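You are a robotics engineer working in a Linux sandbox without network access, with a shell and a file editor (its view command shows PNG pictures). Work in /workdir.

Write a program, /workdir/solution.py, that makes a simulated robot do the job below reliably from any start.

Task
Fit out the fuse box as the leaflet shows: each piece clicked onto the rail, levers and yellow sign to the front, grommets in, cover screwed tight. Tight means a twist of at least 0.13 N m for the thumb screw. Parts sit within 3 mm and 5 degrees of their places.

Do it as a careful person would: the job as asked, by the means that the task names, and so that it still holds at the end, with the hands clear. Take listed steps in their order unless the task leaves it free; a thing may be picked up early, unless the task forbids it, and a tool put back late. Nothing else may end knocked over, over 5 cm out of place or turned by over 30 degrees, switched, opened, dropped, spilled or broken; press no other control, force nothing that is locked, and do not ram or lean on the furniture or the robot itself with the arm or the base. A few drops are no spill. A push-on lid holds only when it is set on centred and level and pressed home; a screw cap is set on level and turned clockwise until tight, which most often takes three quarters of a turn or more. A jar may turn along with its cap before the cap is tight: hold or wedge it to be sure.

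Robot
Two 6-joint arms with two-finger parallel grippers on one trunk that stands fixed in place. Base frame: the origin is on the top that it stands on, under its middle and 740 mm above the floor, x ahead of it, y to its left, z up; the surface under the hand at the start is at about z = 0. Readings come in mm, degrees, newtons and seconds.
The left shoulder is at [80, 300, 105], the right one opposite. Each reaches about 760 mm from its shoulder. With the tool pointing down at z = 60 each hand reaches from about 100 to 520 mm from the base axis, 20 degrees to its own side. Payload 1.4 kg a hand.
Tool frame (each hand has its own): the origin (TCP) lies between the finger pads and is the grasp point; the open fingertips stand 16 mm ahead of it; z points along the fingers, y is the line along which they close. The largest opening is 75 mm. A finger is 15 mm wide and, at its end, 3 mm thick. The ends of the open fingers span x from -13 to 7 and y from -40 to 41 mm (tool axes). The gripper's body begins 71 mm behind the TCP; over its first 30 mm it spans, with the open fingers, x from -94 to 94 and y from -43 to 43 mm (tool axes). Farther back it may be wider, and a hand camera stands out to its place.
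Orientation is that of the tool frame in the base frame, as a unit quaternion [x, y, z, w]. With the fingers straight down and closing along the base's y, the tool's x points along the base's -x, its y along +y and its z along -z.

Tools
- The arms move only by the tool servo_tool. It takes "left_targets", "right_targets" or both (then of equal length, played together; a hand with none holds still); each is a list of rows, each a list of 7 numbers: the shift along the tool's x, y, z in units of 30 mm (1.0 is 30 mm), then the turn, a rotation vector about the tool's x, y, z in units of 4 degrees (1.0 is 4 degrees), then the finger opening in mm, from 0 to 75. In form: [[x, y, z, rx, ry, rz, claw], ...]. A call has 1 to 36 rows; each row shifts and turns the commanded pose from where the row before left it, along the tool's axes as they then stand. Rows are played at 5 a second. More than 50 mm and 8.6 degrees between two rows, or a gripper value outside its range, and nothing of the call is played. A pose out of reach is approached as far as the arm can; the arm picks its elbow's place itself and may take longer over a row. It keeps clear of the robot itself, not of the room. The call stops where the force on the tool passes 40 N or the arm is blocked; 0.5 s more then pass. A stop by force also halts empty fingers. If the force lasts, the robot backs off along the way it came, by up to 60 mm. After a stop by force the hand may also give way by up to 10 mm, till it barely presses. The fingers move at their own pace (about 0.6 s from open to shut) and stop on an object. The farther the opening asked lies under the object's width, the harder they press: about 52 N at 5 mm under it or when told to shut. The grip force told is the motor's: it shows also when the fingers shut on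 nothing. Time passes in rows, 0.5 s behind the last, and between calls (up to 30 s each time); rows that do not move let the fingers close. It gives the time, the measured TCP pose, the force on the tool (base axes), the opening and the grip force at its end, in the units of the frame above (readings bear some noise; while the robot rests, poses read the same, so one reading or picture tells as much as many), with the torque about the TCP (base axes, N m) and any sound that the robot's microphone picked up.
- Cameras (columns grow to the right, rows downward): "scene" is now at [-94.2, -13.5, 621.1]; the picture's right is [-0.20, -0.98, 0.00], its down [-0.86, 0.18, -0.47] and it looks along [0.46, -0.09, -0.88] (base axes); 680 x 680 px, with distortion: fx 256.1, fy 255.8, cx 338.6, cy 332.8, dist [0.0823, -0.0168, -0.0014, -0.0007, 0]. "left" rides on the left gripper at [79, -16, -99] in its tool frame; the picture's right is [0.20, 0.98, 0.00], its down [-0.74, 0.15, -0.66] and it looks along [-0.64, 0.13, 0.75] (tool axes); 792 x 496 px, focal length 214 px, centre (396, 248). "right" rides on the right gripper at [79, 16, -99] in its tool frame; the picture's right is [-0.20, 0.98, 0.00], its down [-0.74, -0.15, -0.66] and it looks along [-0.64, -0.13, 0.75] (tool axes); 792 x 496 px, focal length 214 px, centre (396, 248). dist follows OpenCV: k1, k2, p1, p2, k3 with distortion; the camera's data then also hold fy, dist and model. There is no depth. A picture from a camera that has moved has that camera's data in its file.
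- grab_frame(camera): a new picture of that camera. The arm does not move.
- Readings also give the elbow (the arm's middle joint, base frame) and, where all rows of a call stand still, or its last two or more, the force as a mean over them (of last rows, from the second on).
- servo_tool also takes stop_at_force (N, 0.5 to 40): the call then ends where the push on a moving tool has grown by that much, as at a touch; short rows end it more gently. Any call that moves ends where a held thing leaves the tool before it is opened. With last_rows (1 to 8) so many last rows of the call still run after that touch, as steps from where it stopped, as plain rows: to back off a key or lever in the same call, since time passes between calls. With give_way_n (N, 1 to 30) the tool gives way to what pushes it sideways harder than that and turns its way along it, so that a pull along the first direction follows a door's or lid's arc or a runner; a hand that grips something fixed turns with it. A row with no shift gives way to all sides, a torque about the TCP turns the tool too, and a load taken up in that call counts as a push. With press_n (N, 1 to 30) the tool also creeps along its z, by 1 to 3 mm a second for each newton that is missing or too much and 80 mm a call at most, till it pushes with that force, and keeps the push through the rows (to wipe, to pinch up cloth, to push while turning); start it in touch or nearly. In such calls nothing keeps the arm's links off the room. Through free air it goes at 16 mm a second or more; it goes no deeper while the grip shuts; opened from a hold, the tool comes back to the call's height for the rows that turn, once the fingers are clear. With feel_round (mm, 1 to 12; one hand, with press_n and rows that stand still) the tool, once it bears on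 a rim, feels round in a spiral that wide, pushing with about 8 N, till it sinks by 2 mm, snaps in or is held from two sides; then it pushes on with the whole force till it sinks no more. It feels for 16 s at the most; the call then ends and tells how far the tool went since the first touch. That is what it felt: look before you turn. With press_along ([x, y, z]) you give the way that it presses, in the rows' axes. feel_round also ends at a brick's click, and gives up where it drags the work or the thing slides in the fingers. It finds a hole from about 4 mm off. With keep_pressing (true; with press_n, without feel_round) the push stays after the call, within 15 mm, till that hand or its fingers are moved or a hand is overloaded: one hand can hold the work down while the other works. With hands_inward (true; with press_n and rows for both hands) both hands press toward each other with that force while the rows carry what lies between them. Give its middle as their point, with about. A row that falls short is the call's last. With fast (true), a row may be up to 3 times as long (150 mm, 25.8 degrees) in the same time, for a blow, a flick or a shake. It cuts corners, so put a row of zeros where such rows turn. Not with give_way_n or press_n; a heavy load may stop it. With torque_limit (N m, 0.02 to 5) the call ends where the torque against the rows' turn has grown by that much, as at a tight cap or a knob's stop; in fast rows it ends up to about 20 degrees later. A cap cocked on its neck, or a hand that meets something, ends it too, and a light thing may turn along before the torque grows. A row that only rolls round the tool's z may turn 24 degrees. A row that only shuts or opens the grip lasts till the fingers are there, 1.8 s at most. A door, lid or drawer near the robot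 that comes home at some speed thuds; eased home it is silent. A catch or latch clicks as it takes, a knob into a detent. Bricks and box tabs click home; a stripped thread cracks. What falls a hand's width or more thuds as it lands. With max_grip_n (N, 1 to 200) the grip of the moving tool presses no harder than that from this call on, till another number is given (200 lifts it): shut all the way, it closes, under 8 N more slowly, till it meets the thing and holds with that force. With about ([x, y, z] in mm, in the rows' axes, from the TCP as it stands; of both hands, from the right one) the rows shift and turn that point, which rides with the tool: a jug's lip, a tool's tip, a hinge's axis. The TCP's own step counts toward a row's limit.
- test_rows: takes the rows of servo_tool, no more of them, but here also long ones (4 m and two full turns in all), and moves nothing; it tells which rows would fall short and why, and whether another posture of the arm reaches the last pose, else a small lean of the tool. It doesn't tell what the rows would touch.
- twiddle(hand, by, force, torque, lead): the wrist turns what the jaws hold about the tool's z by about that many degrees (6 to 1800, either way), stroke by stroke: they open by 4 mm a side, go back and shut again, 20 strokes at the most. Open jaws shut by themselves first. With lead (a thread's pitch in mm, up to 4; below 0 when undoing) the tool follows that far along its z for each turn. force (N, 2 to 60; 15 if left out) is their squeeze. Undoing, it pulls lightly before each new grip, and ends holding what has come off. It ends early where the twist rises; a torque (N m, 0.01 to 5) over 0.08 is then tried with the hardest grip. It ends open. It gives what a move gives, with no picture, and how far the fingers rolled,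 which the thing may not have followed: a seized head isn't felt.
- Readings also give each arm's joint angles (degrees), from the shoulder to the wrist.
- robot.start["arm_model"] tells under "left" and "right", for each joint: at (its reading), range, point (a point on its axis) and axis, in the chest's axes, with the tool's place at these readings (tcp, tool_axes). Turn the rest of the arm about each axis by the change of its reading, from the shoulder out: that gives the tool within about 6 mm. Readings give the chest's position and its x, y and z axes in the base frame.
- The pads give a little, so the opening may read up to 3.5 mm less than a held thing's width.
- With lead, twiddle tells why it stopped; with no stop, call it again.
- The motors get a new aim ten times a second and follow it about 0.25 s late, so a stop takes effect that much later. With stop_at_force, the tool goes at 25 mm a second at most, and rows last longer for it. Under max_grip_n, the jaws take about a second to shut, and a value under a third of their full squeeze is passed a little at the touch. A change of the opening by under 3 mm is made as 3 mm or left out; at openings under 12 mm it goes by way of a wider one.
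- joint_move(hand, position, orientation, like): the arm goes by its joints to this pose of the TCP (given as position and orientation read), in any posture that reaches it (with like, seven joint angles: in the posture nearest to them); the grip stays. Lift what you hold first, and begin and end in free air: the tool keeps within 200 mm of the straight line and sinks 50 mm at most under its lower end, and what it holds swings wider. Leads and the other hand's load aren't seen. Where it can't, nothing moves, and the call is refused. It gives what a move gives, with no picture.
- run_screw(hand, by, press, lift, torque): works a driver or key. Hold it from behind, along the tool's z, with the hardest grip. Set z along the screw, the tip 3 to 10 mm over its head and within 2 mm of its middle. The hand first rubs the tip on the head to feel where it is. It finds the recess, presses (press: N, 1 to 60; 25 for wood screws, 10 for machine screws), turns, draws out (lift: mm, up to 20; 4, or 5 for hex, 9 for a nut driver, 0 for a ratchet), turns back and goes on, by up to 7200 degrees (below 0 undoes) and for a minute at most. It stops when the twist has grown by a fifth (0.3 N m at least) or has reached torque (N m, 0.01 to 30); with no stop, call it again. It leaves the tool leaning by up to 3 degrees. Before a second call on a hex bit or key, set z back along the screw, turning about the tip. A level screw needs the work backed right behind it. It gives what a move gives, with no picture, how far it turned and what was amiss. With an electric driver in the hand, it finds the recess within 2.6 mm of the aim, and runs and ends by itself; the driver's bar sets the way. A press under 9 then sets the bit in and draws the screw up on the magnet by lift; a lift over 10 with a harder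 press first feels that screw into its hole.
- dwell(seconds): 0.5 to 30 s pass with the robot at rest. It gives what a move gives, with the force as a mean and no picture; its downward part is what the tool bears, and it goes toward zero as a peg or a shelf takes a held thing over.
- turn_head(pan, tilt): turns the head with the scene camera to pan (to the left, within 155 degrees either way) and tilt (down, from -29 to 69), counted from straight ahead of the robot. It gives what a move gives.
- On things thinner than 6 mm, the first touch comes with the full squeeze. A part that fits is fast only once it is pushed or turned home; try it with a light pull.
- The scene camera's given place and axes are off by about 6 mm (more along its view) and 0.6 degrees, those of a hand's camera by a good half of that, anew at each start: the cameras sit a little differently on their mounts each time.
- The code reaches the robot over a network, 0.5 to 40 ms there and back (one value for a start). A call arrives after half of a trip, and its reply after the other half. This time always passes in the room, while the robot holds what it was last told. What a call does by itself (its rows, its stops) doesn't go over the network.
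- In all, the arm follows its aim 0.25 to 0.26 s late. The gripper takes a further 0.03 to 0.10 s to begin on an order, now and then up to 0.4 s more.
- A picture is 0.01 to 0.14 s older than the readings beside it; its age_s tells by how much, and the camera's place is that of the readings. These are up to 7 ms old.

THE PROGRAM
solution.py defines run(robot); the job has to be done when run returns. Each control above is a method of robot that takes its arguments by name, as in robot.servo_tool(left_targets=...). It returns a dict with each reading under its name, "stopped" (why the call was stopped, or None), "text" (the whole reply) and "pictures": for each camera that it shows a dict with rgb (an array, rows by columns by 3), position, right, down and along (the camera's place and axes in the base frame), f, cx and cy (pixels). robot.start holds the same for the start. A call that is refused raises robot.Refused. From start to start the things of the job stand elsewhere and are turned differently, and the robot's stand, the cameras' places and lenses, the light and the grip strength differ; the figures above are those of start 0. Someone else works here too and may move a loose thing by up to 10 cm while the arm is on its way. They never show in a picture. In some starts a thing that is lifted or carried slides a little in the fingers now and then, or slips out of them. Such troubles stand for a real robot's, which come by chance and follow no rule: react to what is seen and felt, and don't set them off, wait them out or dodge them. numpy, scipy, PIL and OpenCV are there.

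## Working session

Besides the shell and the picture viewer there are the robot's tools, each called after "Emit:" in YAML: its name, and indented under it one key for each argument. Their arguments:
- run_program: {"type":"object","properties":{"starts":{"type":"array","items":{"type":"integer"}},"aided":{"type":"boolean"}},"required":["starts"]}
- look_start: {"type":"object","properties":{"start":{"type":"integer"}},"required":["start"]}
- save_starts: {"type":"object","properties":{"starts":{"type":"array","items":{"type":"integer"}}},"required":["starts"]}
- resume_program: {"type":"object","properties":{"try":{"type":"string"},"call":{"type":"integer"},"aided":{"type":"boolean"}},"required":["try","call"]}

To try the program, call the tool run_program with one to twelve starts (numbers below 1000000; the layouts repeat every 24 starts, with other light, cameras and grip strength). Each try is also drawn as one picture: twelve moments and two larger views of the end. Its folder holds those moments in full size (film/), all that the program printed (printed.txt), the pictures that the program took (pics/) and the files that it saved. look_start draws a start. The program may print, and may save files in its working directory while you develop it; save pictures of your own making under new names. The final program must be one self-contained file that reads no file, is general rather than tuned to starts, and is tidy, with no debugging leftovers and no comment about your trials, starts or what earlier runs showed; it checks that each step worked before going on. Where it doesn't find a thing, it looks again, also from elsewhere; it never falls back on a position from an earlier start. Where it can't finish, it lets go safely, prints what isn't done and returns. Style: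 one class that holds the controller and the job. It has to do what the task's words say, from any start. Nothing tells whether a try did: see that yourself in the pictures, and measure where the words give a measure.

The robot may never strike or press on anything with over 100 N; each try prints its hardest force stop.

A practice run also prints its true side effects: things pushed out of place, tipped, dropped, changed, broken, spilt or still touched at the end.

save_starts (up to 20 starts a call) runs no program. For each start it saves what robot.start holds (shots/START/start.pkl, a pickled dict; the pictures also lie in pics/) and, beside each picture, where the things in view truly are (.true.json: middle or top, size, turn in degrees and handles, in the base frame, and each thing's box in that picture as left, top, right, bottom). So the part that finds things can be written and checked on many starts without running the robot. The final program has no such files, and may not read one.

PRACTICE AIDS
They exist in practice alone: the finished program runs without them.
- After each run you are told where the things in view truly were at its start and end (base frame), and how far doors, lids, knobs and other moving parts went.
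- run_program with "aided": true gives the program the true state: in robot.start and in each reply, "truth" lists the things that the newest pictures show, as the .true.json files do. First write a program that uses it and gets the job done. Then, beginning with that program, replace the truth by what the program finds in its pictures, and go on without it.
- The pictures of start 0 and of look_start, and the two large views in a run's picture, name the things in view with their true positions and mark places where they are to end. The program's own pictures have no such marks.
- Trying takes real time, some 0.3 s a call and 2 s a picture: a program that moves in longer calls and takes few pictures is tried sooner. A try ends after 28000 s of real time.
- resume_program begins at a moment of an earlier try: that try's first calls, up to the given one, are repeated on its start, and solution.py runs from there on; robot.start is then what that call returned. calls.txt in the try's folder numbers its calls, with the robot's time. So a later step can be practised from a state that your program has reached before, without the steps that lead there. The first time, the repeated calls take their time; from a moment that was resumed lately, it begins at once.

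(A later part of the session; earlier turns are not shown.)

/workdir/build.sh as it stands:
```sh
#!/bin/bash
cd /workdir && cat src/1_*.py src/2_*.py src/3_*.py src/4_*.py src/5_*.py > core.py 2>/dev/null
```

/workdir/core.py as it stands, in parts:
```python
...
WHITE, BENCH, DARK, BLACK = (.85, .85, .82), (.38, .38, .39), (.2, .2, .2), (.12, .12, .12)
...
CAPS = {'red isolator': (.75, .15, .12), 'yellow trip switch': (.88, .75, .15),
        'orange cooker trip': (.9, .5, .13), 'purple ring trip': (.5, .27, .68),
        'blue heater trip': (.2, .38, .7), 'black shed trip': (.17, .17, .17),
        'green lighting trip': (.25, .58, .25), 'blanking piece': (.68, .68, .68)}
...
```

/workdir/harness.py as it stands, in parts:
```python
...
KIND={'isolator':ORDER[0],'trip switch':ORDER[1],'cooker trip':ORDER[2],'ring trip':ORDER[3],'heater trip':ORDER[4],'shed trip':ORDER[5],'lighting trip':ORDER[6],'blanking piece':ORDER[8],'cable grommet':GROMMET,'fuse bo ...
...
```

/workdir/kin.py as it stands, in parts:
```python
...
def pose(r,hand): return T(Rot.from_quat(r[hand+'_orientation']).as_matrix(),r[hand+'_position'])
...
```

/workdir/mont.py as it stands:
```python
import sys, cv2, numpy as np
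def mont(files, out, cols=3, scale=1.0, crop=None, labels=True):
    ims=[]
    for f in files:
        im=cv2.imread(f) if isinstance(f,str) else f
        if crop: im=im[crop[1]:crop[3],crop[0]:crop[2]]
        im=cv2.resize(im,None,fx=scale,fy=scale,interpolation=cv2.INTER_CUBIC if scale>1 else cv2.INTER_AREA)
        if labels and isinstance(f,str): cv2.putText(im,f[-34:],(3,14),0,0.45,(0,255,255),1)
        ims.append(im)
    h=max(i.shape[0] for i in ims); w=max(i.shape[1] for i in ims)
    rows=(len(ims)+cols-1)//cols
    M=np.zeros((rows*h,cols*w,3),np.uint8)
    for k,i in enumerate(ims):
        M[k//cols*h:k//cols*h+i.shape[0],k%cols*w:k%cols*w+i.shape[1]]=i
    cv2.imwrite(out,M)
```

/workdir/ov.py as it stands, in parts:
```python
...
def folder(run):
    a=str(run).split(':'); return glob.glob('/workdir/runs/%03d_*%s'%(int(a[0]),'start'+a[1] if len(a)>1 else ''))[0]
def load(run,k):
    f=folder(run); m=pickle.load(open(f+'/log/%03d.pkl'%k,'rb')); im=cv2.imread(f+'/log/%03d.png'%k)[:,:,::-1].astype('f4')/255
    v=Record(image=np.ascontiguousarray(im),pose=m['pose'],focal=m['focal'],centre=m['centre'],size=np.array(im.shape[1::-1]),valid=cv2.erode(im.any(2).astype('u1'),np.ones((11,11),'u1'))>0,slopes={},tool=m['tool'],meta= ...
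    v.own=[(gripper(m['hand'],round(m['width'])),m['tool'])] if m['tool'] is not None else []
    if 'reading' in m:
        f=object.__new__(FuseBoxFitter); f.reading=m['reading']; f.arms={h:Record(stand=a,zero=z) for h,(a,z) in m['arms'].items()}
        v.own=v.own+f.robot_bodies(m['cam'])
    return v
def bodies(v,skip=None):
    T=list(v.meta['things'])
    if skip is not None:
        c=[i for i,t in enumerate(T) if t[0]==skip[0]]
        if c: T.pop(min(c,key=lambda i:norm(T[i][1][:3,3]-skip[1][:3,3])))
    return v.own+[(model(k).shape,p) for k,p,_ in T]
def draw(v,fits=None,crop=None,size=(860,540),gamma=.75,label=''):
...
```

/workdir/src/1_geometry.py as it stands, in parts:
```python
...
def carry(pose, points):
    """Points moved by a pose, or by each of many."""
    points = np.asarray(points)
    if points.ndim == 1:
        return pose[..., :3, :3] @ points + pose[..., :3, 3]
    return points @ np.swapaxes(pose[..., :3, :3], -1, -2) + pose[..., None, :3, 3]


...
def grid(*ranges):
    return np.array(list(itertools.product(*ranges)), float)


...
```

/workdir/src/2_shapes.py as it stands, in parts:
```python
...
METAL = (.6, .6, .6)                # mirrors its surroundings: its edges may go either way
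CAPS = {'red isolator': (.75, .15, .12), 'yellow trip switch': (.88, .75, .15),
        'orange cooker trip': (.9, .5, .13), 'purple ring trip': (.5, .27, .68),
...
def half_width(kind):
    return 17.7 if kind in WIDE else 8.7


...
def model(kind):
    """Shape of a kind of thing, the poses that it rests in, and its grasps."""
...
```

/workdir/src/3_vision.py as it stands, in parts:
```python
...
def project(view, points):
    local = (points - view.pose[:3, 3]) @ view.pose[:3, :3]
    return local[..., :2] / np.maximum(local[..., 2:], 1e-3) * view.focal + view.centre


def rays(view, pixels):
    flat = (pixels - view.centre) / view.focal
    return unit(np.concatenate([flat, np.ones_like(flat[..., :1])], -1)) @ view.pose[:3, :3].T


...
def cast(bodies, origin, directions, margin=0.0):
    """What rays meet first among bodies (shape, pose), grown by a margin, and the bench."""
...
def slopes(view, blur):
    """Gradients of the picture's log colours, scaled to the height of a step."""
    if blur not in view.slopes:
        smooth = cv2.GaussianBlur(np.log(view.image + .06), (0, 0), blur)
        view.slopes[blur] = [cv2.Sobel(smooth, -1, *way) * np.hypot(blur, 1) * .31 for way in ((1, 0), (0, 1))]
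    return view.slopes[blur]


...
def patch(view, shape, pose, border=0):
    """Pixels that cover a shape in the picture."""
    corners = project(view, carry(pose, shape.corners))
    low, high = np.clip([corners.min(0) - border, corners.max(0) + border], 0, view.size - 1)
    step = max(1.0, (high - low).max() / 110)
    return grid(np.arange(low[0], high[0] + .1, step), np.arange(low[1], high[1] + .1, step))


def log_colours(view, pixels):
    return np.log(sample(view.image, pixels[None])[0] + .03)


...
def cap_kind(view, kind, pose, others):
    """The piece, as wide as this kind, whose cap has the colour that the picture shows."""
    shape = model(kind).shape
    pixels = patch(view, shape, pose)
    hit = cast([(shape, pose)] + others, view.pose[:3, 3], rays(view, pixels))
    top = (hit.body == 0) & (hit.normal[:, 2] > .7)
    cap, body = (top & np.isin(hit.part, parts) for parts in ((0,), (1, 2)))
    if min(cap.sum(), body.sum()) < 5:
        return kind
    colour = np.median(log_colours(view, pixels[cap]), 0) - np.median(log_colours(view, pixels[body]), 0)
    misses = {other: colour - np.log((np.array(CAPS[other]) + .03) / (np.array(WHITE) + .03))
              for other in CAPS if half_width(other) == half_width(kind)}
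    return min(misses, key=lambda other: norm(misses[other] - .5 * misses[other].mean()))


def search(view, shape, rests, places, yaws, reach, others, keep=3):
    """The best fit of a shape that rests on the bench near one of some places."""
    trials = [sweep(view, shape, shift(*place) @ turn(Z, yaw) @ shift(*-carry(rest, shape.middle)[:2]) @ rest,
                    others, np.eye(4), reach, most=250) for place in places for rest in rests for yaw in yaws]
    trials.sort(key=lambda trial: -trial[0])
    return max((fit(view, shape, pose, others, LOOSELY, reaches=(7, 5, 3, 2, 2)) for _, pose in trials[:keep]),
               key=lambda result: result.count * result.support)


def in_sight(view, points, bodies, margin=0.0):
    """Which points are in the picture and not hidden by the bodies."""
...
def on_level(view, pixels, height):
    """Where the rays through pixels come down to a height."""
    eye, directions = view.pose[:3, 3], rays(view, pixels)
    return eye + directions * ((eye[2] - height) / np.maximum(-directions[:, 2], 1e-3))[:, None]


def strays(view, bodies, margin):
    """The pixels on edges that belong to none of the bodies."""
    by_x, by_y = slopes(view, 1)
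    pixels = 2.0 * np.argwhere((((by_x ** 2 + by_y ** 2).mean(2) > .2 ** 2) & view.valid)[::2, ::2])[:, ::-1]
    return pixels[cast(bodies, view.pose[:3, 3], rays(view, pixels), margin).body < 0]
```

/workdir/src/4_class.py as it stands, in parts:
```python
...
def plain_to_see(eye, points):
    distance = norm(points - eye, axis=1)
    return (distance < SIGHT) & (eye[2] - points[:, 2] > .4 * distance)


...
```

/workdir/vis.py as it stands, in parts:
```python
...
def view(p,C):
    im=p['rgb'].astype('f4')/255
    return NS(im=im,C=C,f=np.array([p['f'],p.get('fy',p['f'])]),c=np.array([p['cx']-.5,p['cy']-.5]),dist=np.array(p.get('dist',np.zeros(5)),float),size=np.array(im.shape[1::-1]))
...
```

Emit:
run_program:
  starts: [12,5]
  aided: true

```text
start 12: the program ran to its end; ended at 241 s after 71 calls; force stops 0; side effects: none; picture: runs/022_start12/film.png
truly, at the start (base frame, mm): cable grommet middle [130.0, -120.0, 13.0], turned -104.0 degrees; cable grommet middle [339.0, -100.0, 13.0], turned -131.0 degrees; fuse box cover middle [356.0, 42.0, 10.0], turned 2.0 degrees; isolator middle [55.0, 502.0, 18.0], turned 175.0 degrees; trip switch middle [410.0, 787.0, 18.0], turned -132.0 degrees; cooker trip middle [52.0, 717.0, 9.0], turned 119.0 degrees; ring trip middle [193.0, 644.0, 9.0], turned 79.0 degrees; heater trip middle [250.0, 552.0, 9.0], turned -172.0 degrees; shed trip middle [171.0, 803.0, 35.0], turned -143.0 degrees; lighting trip middle [369.0, 433.0, 9.0], turned -13.0 degrees; lighting trip middle [388.0, 666.0, 9.0], turned 165.0 degrees; blanking piece middle [367.0, 556.0, 9.0], turned -3.0 degrees; thumb screw middle [194.0, -117.0, 10.0], turned 78.0 degrees; thumb screw middle [170.0, -167.0,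 19.0], turned -90.0 degrees; leaflet middle [529.0, 350.0, 133.0], turned -90.0 degrees
truly, at the end (base frame, mm): cable grommet middle [130.0, -120.0, 13.0], turned -104.0 degrees; cable grommet middle [339.0, -100.0, 13.0], turned -131.0 degrees; fuse box cover middle [356.0, 42.0, 10.0], turned 2.0 degrees; isolator middle [55.0, 502.0, 18.0], turned 175.0 degrees; trip switch middle [410.0, 787.0, 18.0], turned -132.0 degrees; cooker trip middle [52.0, 717.0, 9.0], turned 119.0 degrees; ring trip middle [193.0, 644.0, 9.0], turned 79.0 degrees; heater trip middle [250.0, 552.0, 9.0], turned -172.0 degrees; shed trip middle [171.0, 803.0, 35.0], turned -143.0 degrees; lighting trip middle [369.0, 433.0, 9.0], turned -13.0 degrees; lighting trip middle [388.0, 666.0, 9.0], turned 165.0 degrees; blanking piece middle [367.0, 556.0, 9.0], turned -3.0 degrees; thumb screw middle [194.0, -117.0, 10.0], turned 78.0 degrees; thumb screw middle [170.0, -167.0, 19.0], turned -90.0 degrees; leaflet middle [529.0, 350.0, 133.0], turned -90.0 degrees
  1.1  0.1  0.1 -0.2] facing 4.3 TRUE [369.0, 433.0, 9.0] y-13 t90 err [ 6.5 -1.5  0.2]
71 t241 #33 id [522.  565.3] -> None | scre 0.36/41/0.42
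[551, 381, 234, 226, 280, 60, 0, 165, 0, 28, 48, 65, 411, 47, 514, 24]
  map box [241.2 297.6   0. ] ypr[-89.8   0.    0. ]
  map leaflet              err [ 5.4  1.6 -0.5]  [532.6 351.5   0. ] ypr[-89.   0.   0.] | true y-90 t0 facing 0.0
  map cover                err [ 5.6 -0.8 -1.1]  [361.5  41.1  -1.1] ypr[ 2.   0.2 -0.3] | true y2 t0 facing 5.5
  map cable grommet        err [ 6.5 -0.8 -0.6]  [ 345.5 -100.8   -0.8] ypr[50.7 -0.1 -0.3] | true y-131 t0 facing 0.0
  map red isolator         err [ 3.7 -3.6 -0. ]  [ 93.4 494.9  17.9] ypr[174.2  90. ] | true y175 t90 facing 14.6
  map blue heater trip     err [ 4.4 -2.7  0.3]  [289.  554.1   9.1] ypr[-172.2   90. ] | true y-172 t90 facing 29.3
  map blanking piece       err [ 5.  -0.8  0. ]  [341.1 556.4   9. ] ypr[ -2.3 -90. ] | true y-3 t90 facing 0.0
  map green lighting trip  err [ 3.7 -0.4  0.4]  [425.2 656.2   9.5] ypr[164.3  90. ] | true y165 t90 facing 19.5
  map purple ring trip     err [ 6.4 -3.6 -0.2]  [192.2 606.3   8.8] ypr[78. 90.] | true y79 t90 facing 4.6
  map blanking piece       err [-308.2  152.8   -1. ]  [ 73.8 681.6   8. ] ypr[118.9  90. ] | true y-3 t90 facing 0.0
  map yellow trip switch   err [ 6.2 -3.  -1.4]  [439.7 809.8  16.7] ypr[-132.3   90. ] | true y-132 t90 facing 5.3
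  map thumb screw          err [ 36.7 767.5  -0.7]  [238.9 637.3   9.3] ypr[122.1 -90. ] | true y78 t91 facing 0.0
  map thumb screw          err [ 36.7 767.4  -0.7]  [239.  637.3   9.3] ypr[122.2 -90. ] | true y78 t91 facing 0.0
  map thumb screw          err [ 36.7 767.4  -0.6]  [238.9 637.2   9.4] ypr[122.2 -90. ] | true y78 t91 facing 0.0
  map thumb screw          err [ 36.8 767.3  -0.7]  [239.  637.1   9.3] ypr[121.6 -90. ] | true y78 t91 facing 0.0
  map green lighting trip  err [ 6.5 -1.5  0.2]  [341.6 439.4   9.2] ypr[-13.2  90. ] | true y-13 t90 facing 4.3
  map black shed trip      err [ 3.4 -4.2 -0.8]  [174.2 798.8  -0.7] ypr[-142.6   -0.4   -0.2] | true y-143 t0 facing 1.5
  map thumb screw          err [ -2.6 885.6  -0.8]  [194.2 753.4   9.2] ypr[100.4 -90. ] | true y78 t91 facing 0.0
  map thumb screw          err [195.5 634.6   8.4]  [389.5 517.6   2.9] ypr[-0.4 -0.  -0. ] | true y78 t91 facing 0.0
  missing {'orange cooker trip', 'cable grommet'} bench [260. 295.   0.] [400. 745.] 2
71 t241 CHECKPOINT stock call 71
real 277.80766010284424 127.24119037

start 5: the program ran to its end; ended at 238 s after 70 calls; force stops 0; side effects: none; picture: runs/022_start5/film.png
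truly, at the start (base frame, mm): cable grommet middle [199.0, -675.0, 13.0], turned -82.0 degrees; cable grommet middle [325.0, -784.0, 13.0], turned -21.0 degrees; fuse box cover middle [386.0, -635.0, 10.0], turned 3.0 degrees; isolator middle [410.0, -367.0, 18.0], turned -177.0 degrees; trip switch middle [409.0, -265.0, 18.0], turned 0.0 degrees; cooker trip middle [114.0, -154.0, 9.0], turned -136.0 degrees; ring trip middle [439.0, 133.0, 9.0], turned 40.0 degrees; heater trip middle [216.0, 141.0, 9.0], turned 74.0 degrees; shed trip middle [288.0, -83.0, 9.0], turned 124.0 degrees; lighting trip middle [322.0, 170.0, 9.0], turned 170.0 degrees; lighting trip middle [119.0, 9.0, 9.0], turned -80.0 degrees; blanking piece middle [435.0, -40.0, 9.0], turned 113.0 degrees; thumb screw middle [220.0, -763.0, 19.0], turned -90.0 degrees; thumb screw middle [220.0, -817.0, 19.0], turned -90.0 degrees; leaflet middle [568.0, -314.0, 133.0], turned -92.0 degrees
truly, at the end (base frame, mm): cable grommet middle [199.0, -675.0, 13.0], turned -82.0 degrees; cable grommet middle [325.0, -784.0, 13.0], turned -21.0 degrees; fuse box cover middle [386.0, -635.0, 10.0], turned 3.0 degrees; cooker trip middle [114.0, -154.0, 9.0], turned -136.0 degrees; ring trip middle [439.0, 133.0, 9.0], turned 40.0 degrees; heater trip middle [216.0, 141.0, 9.0], turned 74.0 degrees; shed trip middle [288.0, -83.0, 9.0], turned 124.0 degrees; lighting trip middle [322.0, 170.0, 9.0], turned 170.0 degrees; lighting trip middle [119.0, 9.0, 9.0], turned -80.0 degrees; blanking piece middle [435.0, -40.0, 9.0], turned 113.0 degrees; thumb screw middle [220.0, -763.0, 19.0], turned -90.0 degrees; thumb screw middle [220.0, -817.0, 19.0], turned -90.0 degrees
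0.6]  [ 384.4 -634.     0.6] ypr[ 3.  -0.3  0. ] | true y3 t0 facing 4.1
  map thumb screw          err [-22.8  89.6  -9.9]  [ 194.9 -658.1    9.1] ypr[-81.4 -90. ] | true y-90 t0 facing 0.0
  map cable grommet        err [-3.4  0.5 -1.2]  [ 321.5 -783.6   -1.4] ypr[158.7  -0.1   0.5] | true y-21 t0 facing 0.0
  map green lighting trip  err [1.1 2.6 1. ]  [114.3  45.9  10.4] ypr[-80.4  90. ] | true y-80 t90 facing 4.8
  map black shed trip      err [1.5 3.  0.8]  [ 308.5 -109.3    9.7] ypr[123.  90.] | true y124 t90 facing 4.7
  map blanking piece       err [-330.   -94.9   -0.3]  [  82.5 -156.2    8.7] ypr[43.4 90. ] | true y113 t90 facing 0.0
  map blanking piece       err [1.4 2.7 0.9]  [448.3 -65.9   9.8] ypr[112.5  90. ] | true y113 t90 facing 0.0
  map blue heater trip     err [1.2 2.5 1.4]  [207.2 110.1  10.1] ypr[73.3 90. ] | true y74 t90 facing 0.0
  map thumb screw          err [-79.2 761.2  -9.7]  [125.4  -0.5   9.3] ypr[ -4.9 -90. ] | true y-90 t0 facing 0.0
  map yellow trip switch   err [-0.8  2.4  0.1]  [ 373.3 -261.9   18.1] ypr[-1.1 90. ] | true y0 t90 facing 0.4
  map red isolator         err [-0.9  2.4  1. ]  [ 444.  -363.5   19.1] ypr[-178.2  -90. ] | true y-177 t90 facing 0.9
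  map thumb screw          err [262.1 401.4  -9.6]  [ 497.6 -362.5    9.4] ypr[176.6 -90. ] | true y-90 t0 facing 0.0
  map purple ring trip     err [  68.6 -621.9   -0.2]  [ 506.2 -523.7    8.8] ypr[ 87.7 -90. ] | true y40 t90 facing 0.0
  map cable grommet        err [-0.5  2.2  0.5]  [ 198.5 -672.8    0.3] ypr[97.9  0.  -0.1] | true y-82 t0 facing 0.0
  map thumb screw          err [ 3.6 -5.1 -9.6]  [ 221.2 -837.4    9.4] ypr[ 81.1 -90. ] | true y-90 t0 facing 0.0
  map thumb screw          err [ 5.3  1.3 -9.7]  [ 209.9 -817.1    9.3] ypr[  5.1 -90. ] | true y-90 t0 facing 0.0
  map thumb screw          err [ 99.9 -16.   -9.6]  [ 305.  -774.6    9.4] ypr[-16.5 -90. ] | true y-90 t0 facing 0.0
  map thumb screw          err [ -0.5 -11.   -9.7]  [ 227.4 -841.4    9.3] ypr[120.7 -90. ] | true y-90 t0 facing 0.0
  map thumb screw          err [-1.6  3.9 -0.1]  [ 218.4 -759.1    3.4] ypr[ 0.8 -0.  -0. ] | true y-90 t0 facing 0.0
  map thumb screw          err [-1.8  3.3 -0.5]  [ 218.2 -759.7    3. ] ypr[ 0.6  0.  -0. ] | true y-90 t0 facing 0.0
  map screw holder [ 216.8 -782.     0.2] ypr[88.  0. -0.]
  missing {'orange cooker trip', 'green lighting trip'} bench [ 305. -350.    0.] [405. 750.] 2
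70 t238 CHECKPOINT stock call 70
real 270.2199053764343 123.338802831
```

```bash
cd /workdir; grep " id " runs/022_start12/printed.txt | cut -c1-210 | head -60; cat > t_str.py <<'E'
import sys
from ov import *
ims=[]
for k in map(int,sys.argv[2].split(',')):
    v=load(sys.argv[1],k); T=v.meta['things']+[(a,b,0) for a,b in v.meta['fits']]
    z=draw(v,size=(792,496)); px=strays(v,v.own+[(model(a).shape,p) for a,p,_ in T],6); P=on_level(v,px,10)
    for p in px[plain_to_see(v.pose[:3,3],P)].astype(int): z[p[1],p[0]]=(255,0,255)
    ims.append(z)
mont(ims,'v/a.png',2)
E
python t_str.py 22:12 18,19,20,21
```

```text
41 t69 #18 id [ 189.1 -106.6] -> None | 
41 t69 #18 id [277.  -10.4] -> cover | cove 0.93/449/0.91 scre 0.56/73/0.28 cabl 0.59/102/0.43
41 t69 #18 id [ 346.4 -102.9] -> cable grommet | cabl 0.87/168/0.76 thum 0.42/49/-0.49
43 t80 #19 id [ 95.1 484.2] -> red isolator | red  0.97/236/0.65
43 t80 #19 id [385.3 612.8] -> None | 
43 t80 #19 id [243.1 526.5] -> blue heater trip | blue 0.92/304/0.92
43 t80 #19 id [344.2 535.8] -> blanking piece | blan 0.98/199/0.97 thum 0.39/24/-0.42
43 t80 #19 id [365.3 662.9] -> green lighting trip | gree 0.86/246/0.88 cabl 0.36/81/0.39 thum 0.44/40/-0.02
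43 t80 #19 id [108.7 492.6] -> None | cabl 0.37/51/0.47 thum 0.43/17/0.72
43 t80 #19 id [213.8 608.3] -> purple ring trip | purp 0.97/220/0.90 cabl 0.41/72/0.41
43 t80 #19 id [ 89.  702.7] -> blanking piece | yell 0.66/138/0.70 blan 0.95/224/0.84 thum 0.37/44/0.16
45 t97 #20 id [409.5 767.2] -> yellow trip switch | yell 0.92/281/0.88 oran 0.43/120/0.67 cabl 0.49/105/0.51 thum 0.51/57/-0.39 thum 0.39/46/0.12
45 t97 #20 id [115.8 519.7] -> None | cabl 0.40/30/0.27
45 t97 #20 id [297.1 558.5] -> None | 
45 t97 #20 id [244.8 624.9] -> thumb screw | cabl 0.48/41/0.60 thum 0.50/34/-0.26
45 t97 #20 id [246.  619.6] -> thumb screw | cabl 0.48/43/0.63 thum 0.53/29/-0.26
45 t97 #20 id [246.  619.6] -> thumb screw | cabl 0.48/43/0.63 thum 0.59/28/-0.23
45 t97 #20 id [246.  619.6] -> thumb screw | cabl 0.48/43/0.63 thum 0.54/14/-0.38
45 t97 #20 id [246.  619.6] -> None | cabl 0.48/43/0.63 thum 0.57/13/-0.19
45 t97 #20 id [115.4 718.5] -> None | cabl 0.48/60/0.69
47 t118 #21 id [114.9 490.7] -> None | scre 0.35/38/0.45 thum 0.45/30/0.86
47 t118 #21 id [350.3 419.2] -> green lighting trip | gree 0.87/204/0.78 scre 0.46/16/0.43 cabl 0.64/47/0.62 thum 0.55/34/-0.33 thum 0.43/26/0.28
47 t118 #21 id [298.8 558.7] -> None | cabl 0.43/47/0.07
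47 t118 #21 id [245.4 607.1] -> thumb screw | cabl 0.47/15/0.64 thum 0.66/21/-0.44 thum 0.81/13/0.74
47 t118 #21 id [123.9 530.7] -> None | 
47 t118 #21 id [363.7 311.5] -> None | 
49 t133 #22 id [165.3 -97.5] -> None | thum 0.40/48/-0.50
49 t133 #22 id [211.  -98.6] -> None | scre 0.35/27/0.32 thum 0.41/52/0.08
51 t140 #23 id [108.6 487.4] -> None | 
53 t146 #24 id [168.9 778.3] -> black shed trip | yell 0.44/144/0.48 blac 0.89/182/0.85 blan 0.42/97/0.63
55 t153 #25 id [305.7 536. ] -> None | thum 0.36/40/-0.09
55 t153 #25 id [409.  532.9] -> None | blan 0.92/53/0.03 thum 0.47/29/-0.15
55 t153 #25 id [127.5 514.6] -> None | cabl 0.36/33/0.13
55 t153 #25 id [434.1 635.8] -> None | gree 0.51/6/0.78 thum 0.48/55/-0.06
59 t172 #27 id [121.1 517.8] -> None | yell 0.40/134/0.63 cabl 0.45/63/0.35 thum 0.67/7/0.00
59 t172 #27 id [297.2 560.3] -> None | scre 0.46/29/0.10 cabl 0.35/37/-0.18
61 t185 #28 id [109.4 481.9] -> None | 
63 t189 #29 id [108.2 491. ] -> None | 
65 t197 #30 id [117.8 494.6] -> None | cabl 0.41/62/0.26
65 t197 #30 id [297.1 561.7] -> None | 
65 t197 #30 id [249.2 618.6] -> None | cabl 0.56/78/0.22
65 t197 #30 id [226.4 767.8] -> thumb screw | blan 0.37/54/0.13 thum 0.55/28/0.38
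65 t197 #30 id [226.4 767.8] -> None | blan 0.37/54/0.13
67 t213 #31 id [108.6 494.8] -> None | 
69 t219 #32 id [434.9 652.2] -> None | blac 0.42/50/0.66 scre 0.55/19/0.27 cabl 0.38/47/0.15 thum 0.40/35/-0.10 thum 0.39/37/0.81
69 t219 #32 id [301.4 555.4] -> None | thum 0.36/25/0.35
69 t219 #32 id [118.6 498.1] -> None | 
69 t219 #32 id [409.9 546.4] -> thumb screw | yell 0.40/78/0.68 purp 0.81/40/0.22 thum 0.39/15/-0.20 thum 0.58/30/-0.26
69 t219 #32 id [411.1 557.7] -> None | yell 0.41/75/0.69 purp 0.82/49/0.25
69 t219 #32 id [406.2 446.7] -> None | purp 0.74/39/0.04 thum 0.45/17/-0.67 thum 0.36/17/0.18
69 t219 #32 id [252.4 620.9] -> None | red  0.43/50/0.36 cabl 0.42/75/0.27 thum 0.47/10/0.68
69 t219 #32 id [354.4 353.8] -> None | cabl 0.36/24/-0.06
71 t241 #33 id [522.  565.3] -> None | scre 0.36/41/0.42
```

View /workdir/v/a.png

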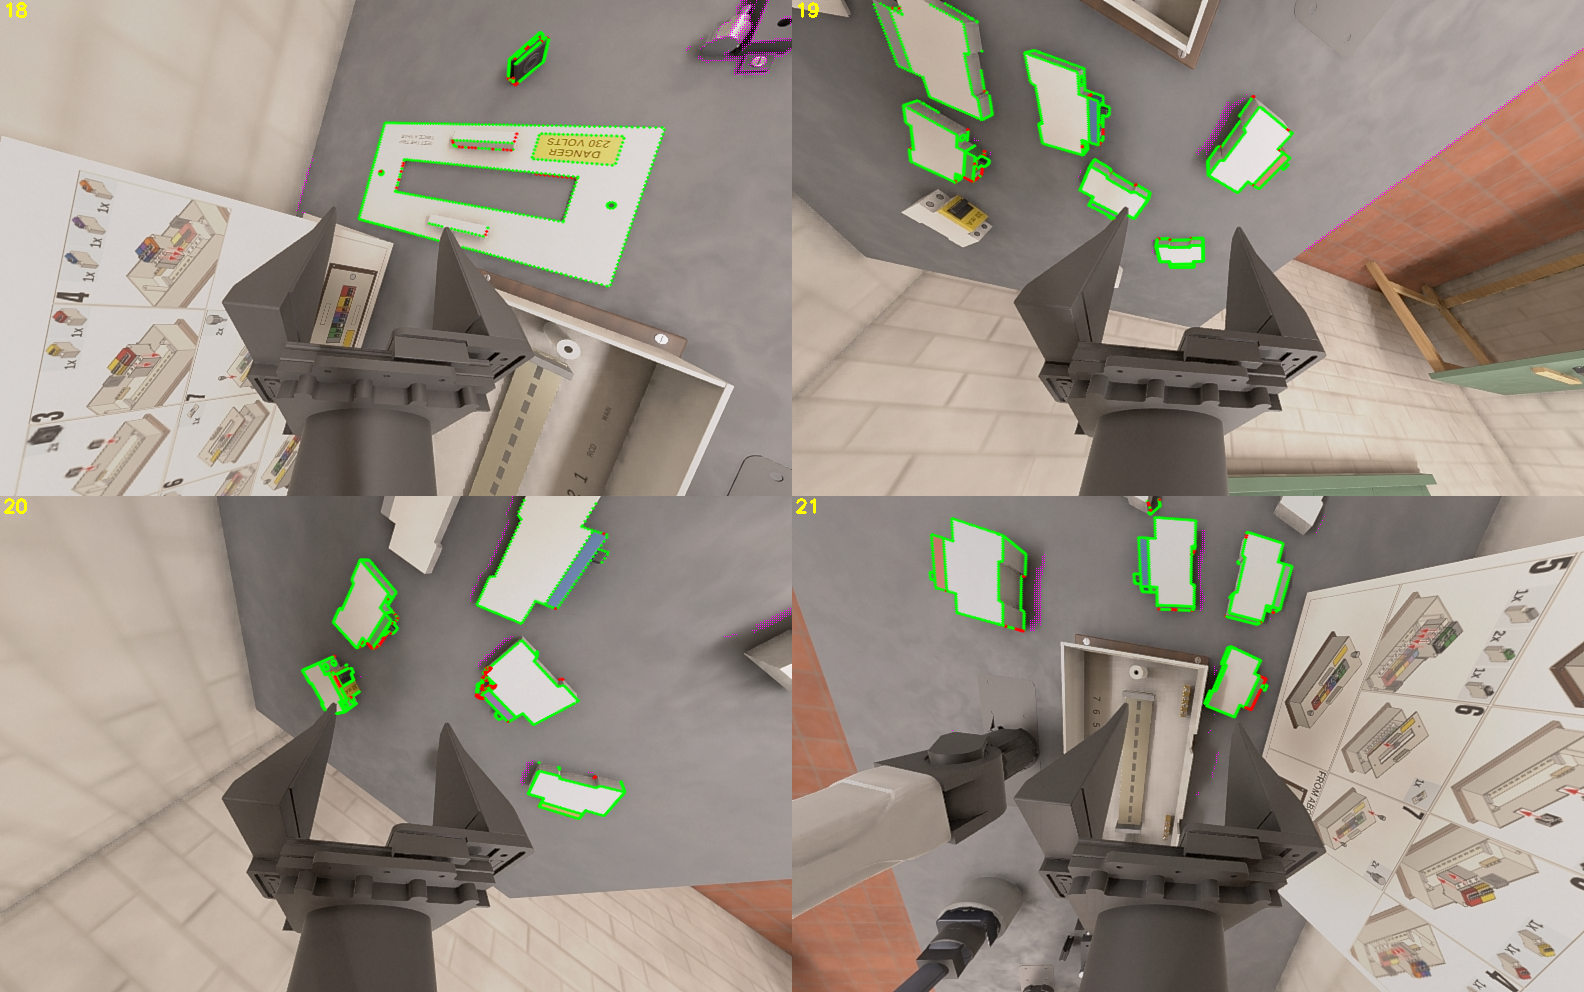

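```bash
cd /workdir; cat > t_str2.py <<'E'
import sys
from ov import *
ims=[]
for run,k in (('22:12',21),('22:12',22),('22:5',18),('22:5',22)):
    v=load(run,k); L=np.log(v.image+.06); D=cv2.GaussianBlur(L,(0,0),.8)-cv2.GaussianBlur(L,(0,0),1.8); D=np.sqrt((D**2).mean(2))
    z=(v.image[:,:,::-1]**.75*255).astype('u1').copy(); z[D>.03]=(255,128,0); z[D>.045]=(0,255,255); z[D>.07]=(0,0,255); ims.append(z)
mont(ims,'v/a.png',2)
E
python t_str2.py; cat > t_cap.py <<'E'
import sys
from ov import *
from harness import KIND
rows=[]
for run in sys.argv[1:]:
  for f in sorted(glob.glob(folder(run)+'/log/*.pkl')):
    m=pickle.load(open(f,'rb'))
    if not m['truth'] or not any(k in CAPS for k,_ in m['fits']): continue
    v=load(run,int(f[-7:-4]))
    for k,p in m['fits']:
        if k not in CAPS: continue
        shape=model(k).shape; c=carry(p,shape.middle); t=min(m['truth'],key=lambda t:norm(t['centre']-c))
        if norm(t['centre']-c)>14: continue
        px=patch(v,shape,p); hit=cast([(shape,p)]+bodies(v,(k,p)),v.pose[:3,3],rays(v,px)); top=(hit.body==0)&(hit.normal[:,2]>.7)
        cap,body=(top&np.isin(hit.part,x) for x in((0,),(1,2)))
        if min(cap.sum(),body.sum())<5: continue
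        a,b=np.median(log_colours(v,px[cap]),0),np.median(log_colours(v,px[body]),0); rows.append((KIND[t['name']],run,a-b,np.exp(b).mean(),cap.sum()))
np.set_printoptions(precision=2,suppress=True)
for kind in CAPS:
    for run in sys.argv[1:]:
        R=[r for r in rows if r[0]==kind and r[1]==run]
        if R: A=np.array([r[2] for r in R]); print('%-20s'%kind,run,len(R),np.median(A,0),'min',A.min(0),'max',A.max(0),'white %.2f'%np.median([r[3] for r in R]),'model',np.log((np.array(CAPS[kind])+.03)/(np.array(WHITE)+.03)))
E
python t_cap.py 22:12 22:5 14:13 14:3
```

```text
red isolator         22:12 7 [-0.07 -0.68 -0.79] min [-0.13 -0.92 -1.11] max [-0.06 -0.64 -0.71] white 0.83 model [-0.12 -1.59 -1.73]
red isolator         22:5 7 [-0.27 -1.13 -1.24] min [-0.42 -1.23 -1.35] max [-0.24 -1.   -1.09] white 0.85 model [-0.12 -1.59 -1.73]
red isolator         14:3 6 [-0.26 -1.07 -1.2 ] min [-0.85 -1.75 -1.92] max [-0.14 -0.57 -0.6 ] white 0.73 model [-0.12 -1.59 -1.73]
yellow trip switch   22:12 1 [-0.02 -0.14 -0.92] min [-0.02 -0.14 -0.92] max [-0.02 -0.14 -0.92] white 0.59 model [ 0.03 -0.12 -1.55]
yellow trip switch   22:5 2 [-0.   -0.12 -1.13] min [-0.   -0.12 -1.17] max [ 0.   -0.12 -1.1 ] white 0.83 model [ 0.03 -0.12 -1.55]
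yellow trip switch   14:3 4 [-0.04 -0.17 -1.32] min [-0.15 -0.33 -1.48] max [-0.03 -0.09 -0.92] white 0.85 model [ 0.03 -0.12 -1.55]
orange cooker trip   22:12 3 [-0.05 -0.39 -0.78] min [-0.08 -0.41 -1.08] max [-0.02 -0.35 -0.77] white 0.85 model [ 0.06 -0.51 -1.67]
purple ring trip     22:12 7 [-0.49 -0.75 -0.38] min [-0.58 -0.82 -0.41] max [-0.43 -0.7  -0.3 ] white 0.84 model [-0.51 -1.08 -0.18]
blue heater trip     22:12 10 [-0.92 -0.63 -0.25] min [-1.06 -0.71 -0.29] max [-0.67 -0.5  -0.22] white 0.80 model [-1.34 -0.76 -0.15]
blue heater trip     22:5 1 [-0.9  -0.76 -0.45] min [-0.9  -0.76 -0.45] max [-0.9  -0.76 -0.45] white 0.85 model [-1.34 -0.76 -0.15]
black shed trip      22:12 1 [-1.04 -1.09 -1.1 ] min [-1.04 -1.09 -1.1 ] max [-1.04 -1.09 -1.1 ] white 0.77 model [-1.48 -1.48 -1.45]
black shed trip      22:5 1 [-1.29 -1.36 -1.35] min [-1.29 -1.36 -1.35] max [-1.29 -1.36 -1.35] white 0.85 model [-1.48 -1.48 -1.45]
green lighting trip  22:12 9 [-0.83 -0.42 -0.86] min [-0.86 -0.47 -0.93] max [-0.69 -0.37 -0.72] white 0.77 model [-1.15 -0.37 -1.11]
green lighting trip  22:5 1 [-0.74 -0.36 -0.82] min [-0.74 -0.36 -0.82] max [-0.74 -0.36 -0.82] white 0.88 model [-1.15 -0.37 -1.11]
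blanking piece       22:12 7 [-0.39 -0.41 -0.41] min [-0.52 -0.53 -0.52] max [-0.32 -0.37 -0.4 ] white 0.76 model [-0.21 -0.21 -0.18]
blanking piece       22:5 1 [-0.46 -0.44 -0.42] min [-0.46 -0.44 -0.42] max [-0.46 -0.44 -0.42] white 0.73 model [-0.21 -0.21 -0.18]
```

View /workdir/v/a.png

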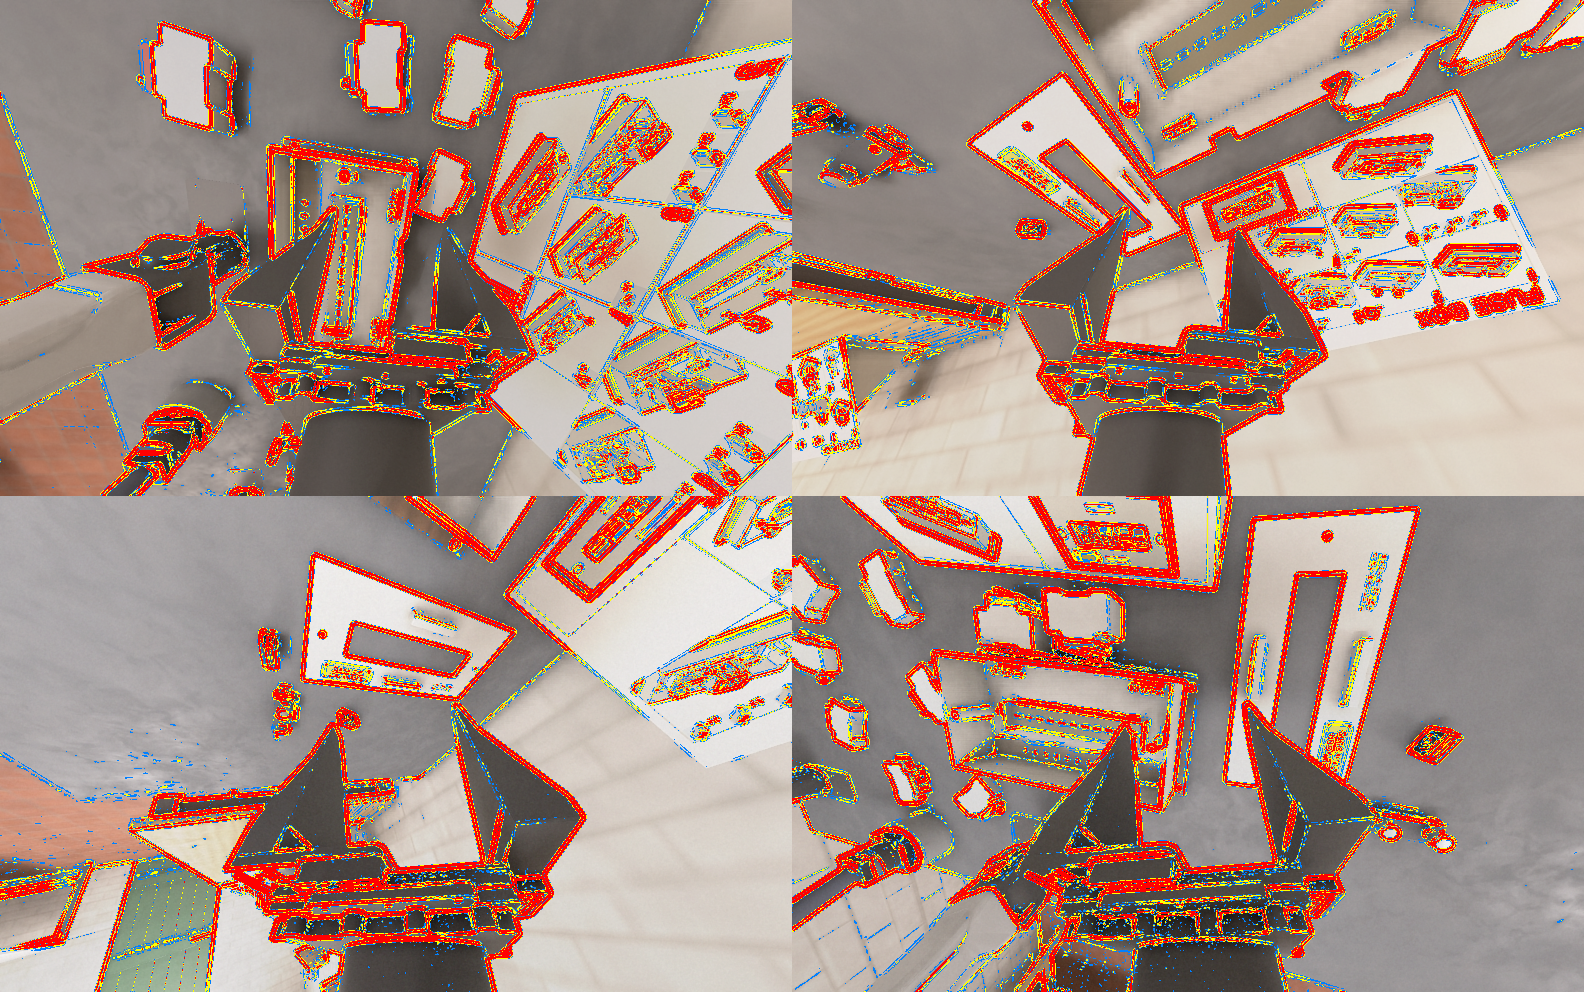

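```bash
cd /workdir; python - <<'E'
import re
s=open('src/2_shapes.py').read()
a=s.index("CAPS = {"); b=s.index("WIDE = ")
s=s[:a]+'''CAPS = {'red isolator': (.69, .29, .25), 'yellow trip switch': (.85, .74, .25),
        'orange cooker trip': (.81, .55, .3), 'purple ring trip': (.51, .37, .57),
        'blue heater trip': (.3, .42, .6), 'black shed trip': (.22, .21, .2),
        'green lighting trip': (.35, .56, .32), 'blanking piece': (.55, .55, .53)}
'''+s[b:]
open('src/2_shapes.py','w').write(s)
s=open('src/3_vision.py').read()
a=s.index("    misses = {other: colour"); b=s.index("def search(")
s=s[:a]+'''    strengths = np.arange(.7, 1.6, .05)[:, None]
    return min((other for other in CAPS if half_width(other) == half_width(kind)), key=lambda other: norm(
        colour - strengths * np.log((np.array(CAPS[other]) + .03) / (np.array(WHITE) + .03)), axis=1).min())


'''+s[b:]
s=s.replace('''    """The pixels on edges that belong to none of the bodies."""
    by_x, by_y = slopes(view, 1)
    pixels = 2.0 * np.argwhere((((by_x ** 2 + by_y ** 2).mean(2) > .2 ** 2) & view.valid)[::2, ::2])[:, ::-1]
''','''    """The pixels beside sharp edges that belong to none of the bodies."""
    fine, coarse = (cv2.GaussianBlur(np.log(view.image + .06), (0, 0), blur) for blur in (.8, 1.8))
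    pixels = 2.0 * np.argwhere(((((fine - coarse) ** 2).mean(2) > .05 ** 2) & view.valid)[::2, ::2])[:, ::-1]
''')
open('src/3_vision.py','w').write(s)
E
./build.sh; cat > t_hold.py <<'E'
import sys
from ov import *
ims=[]
for run,c in (('22:12',(176,-140,10)),('22:5',(219,-787,10)),('22:5',(199,-673,10)),('16',(220,-90,10))):
  L=[]
  for f in sorted(glob.glob(folder(run)+'/log/*.pkl')):
    v=load(run,int(f[-7:-4])); c=np.array(c,float); d=norm(c-v.pose[:3,3])
    if v.tool is None or not in_sight(v,c+grid((-25,25),(-25,25),(0,)),v.own).all(): continue
    u=project(v,c); r=60*214/((c-v.pose[:3,3])@v.pose[:3,2]); x,y=np.meshgrid(np.linspace(-r,r,300),np.linspace(-r,r,300))
    z=(np.clip(cv2.remap(v.image,(np.stack([x,y],-1)+u).astype('f4'),None,cv2.INTER_CUBIC),0,1)[:,:,::-1]**.75*255).astype('u1').copy(); cv2.putText(z,'%s #%d d%d'%(run,v.k,d),(3,15),0,.5,(0,255,255),1); L.append((d,z))
  ims+=[z for d,z in sorted(L,key=lambda t:t[0])[:4]]
mont(ims,'v/a.png',6)
E
python t_hold.py
```

```text
(no output)
```

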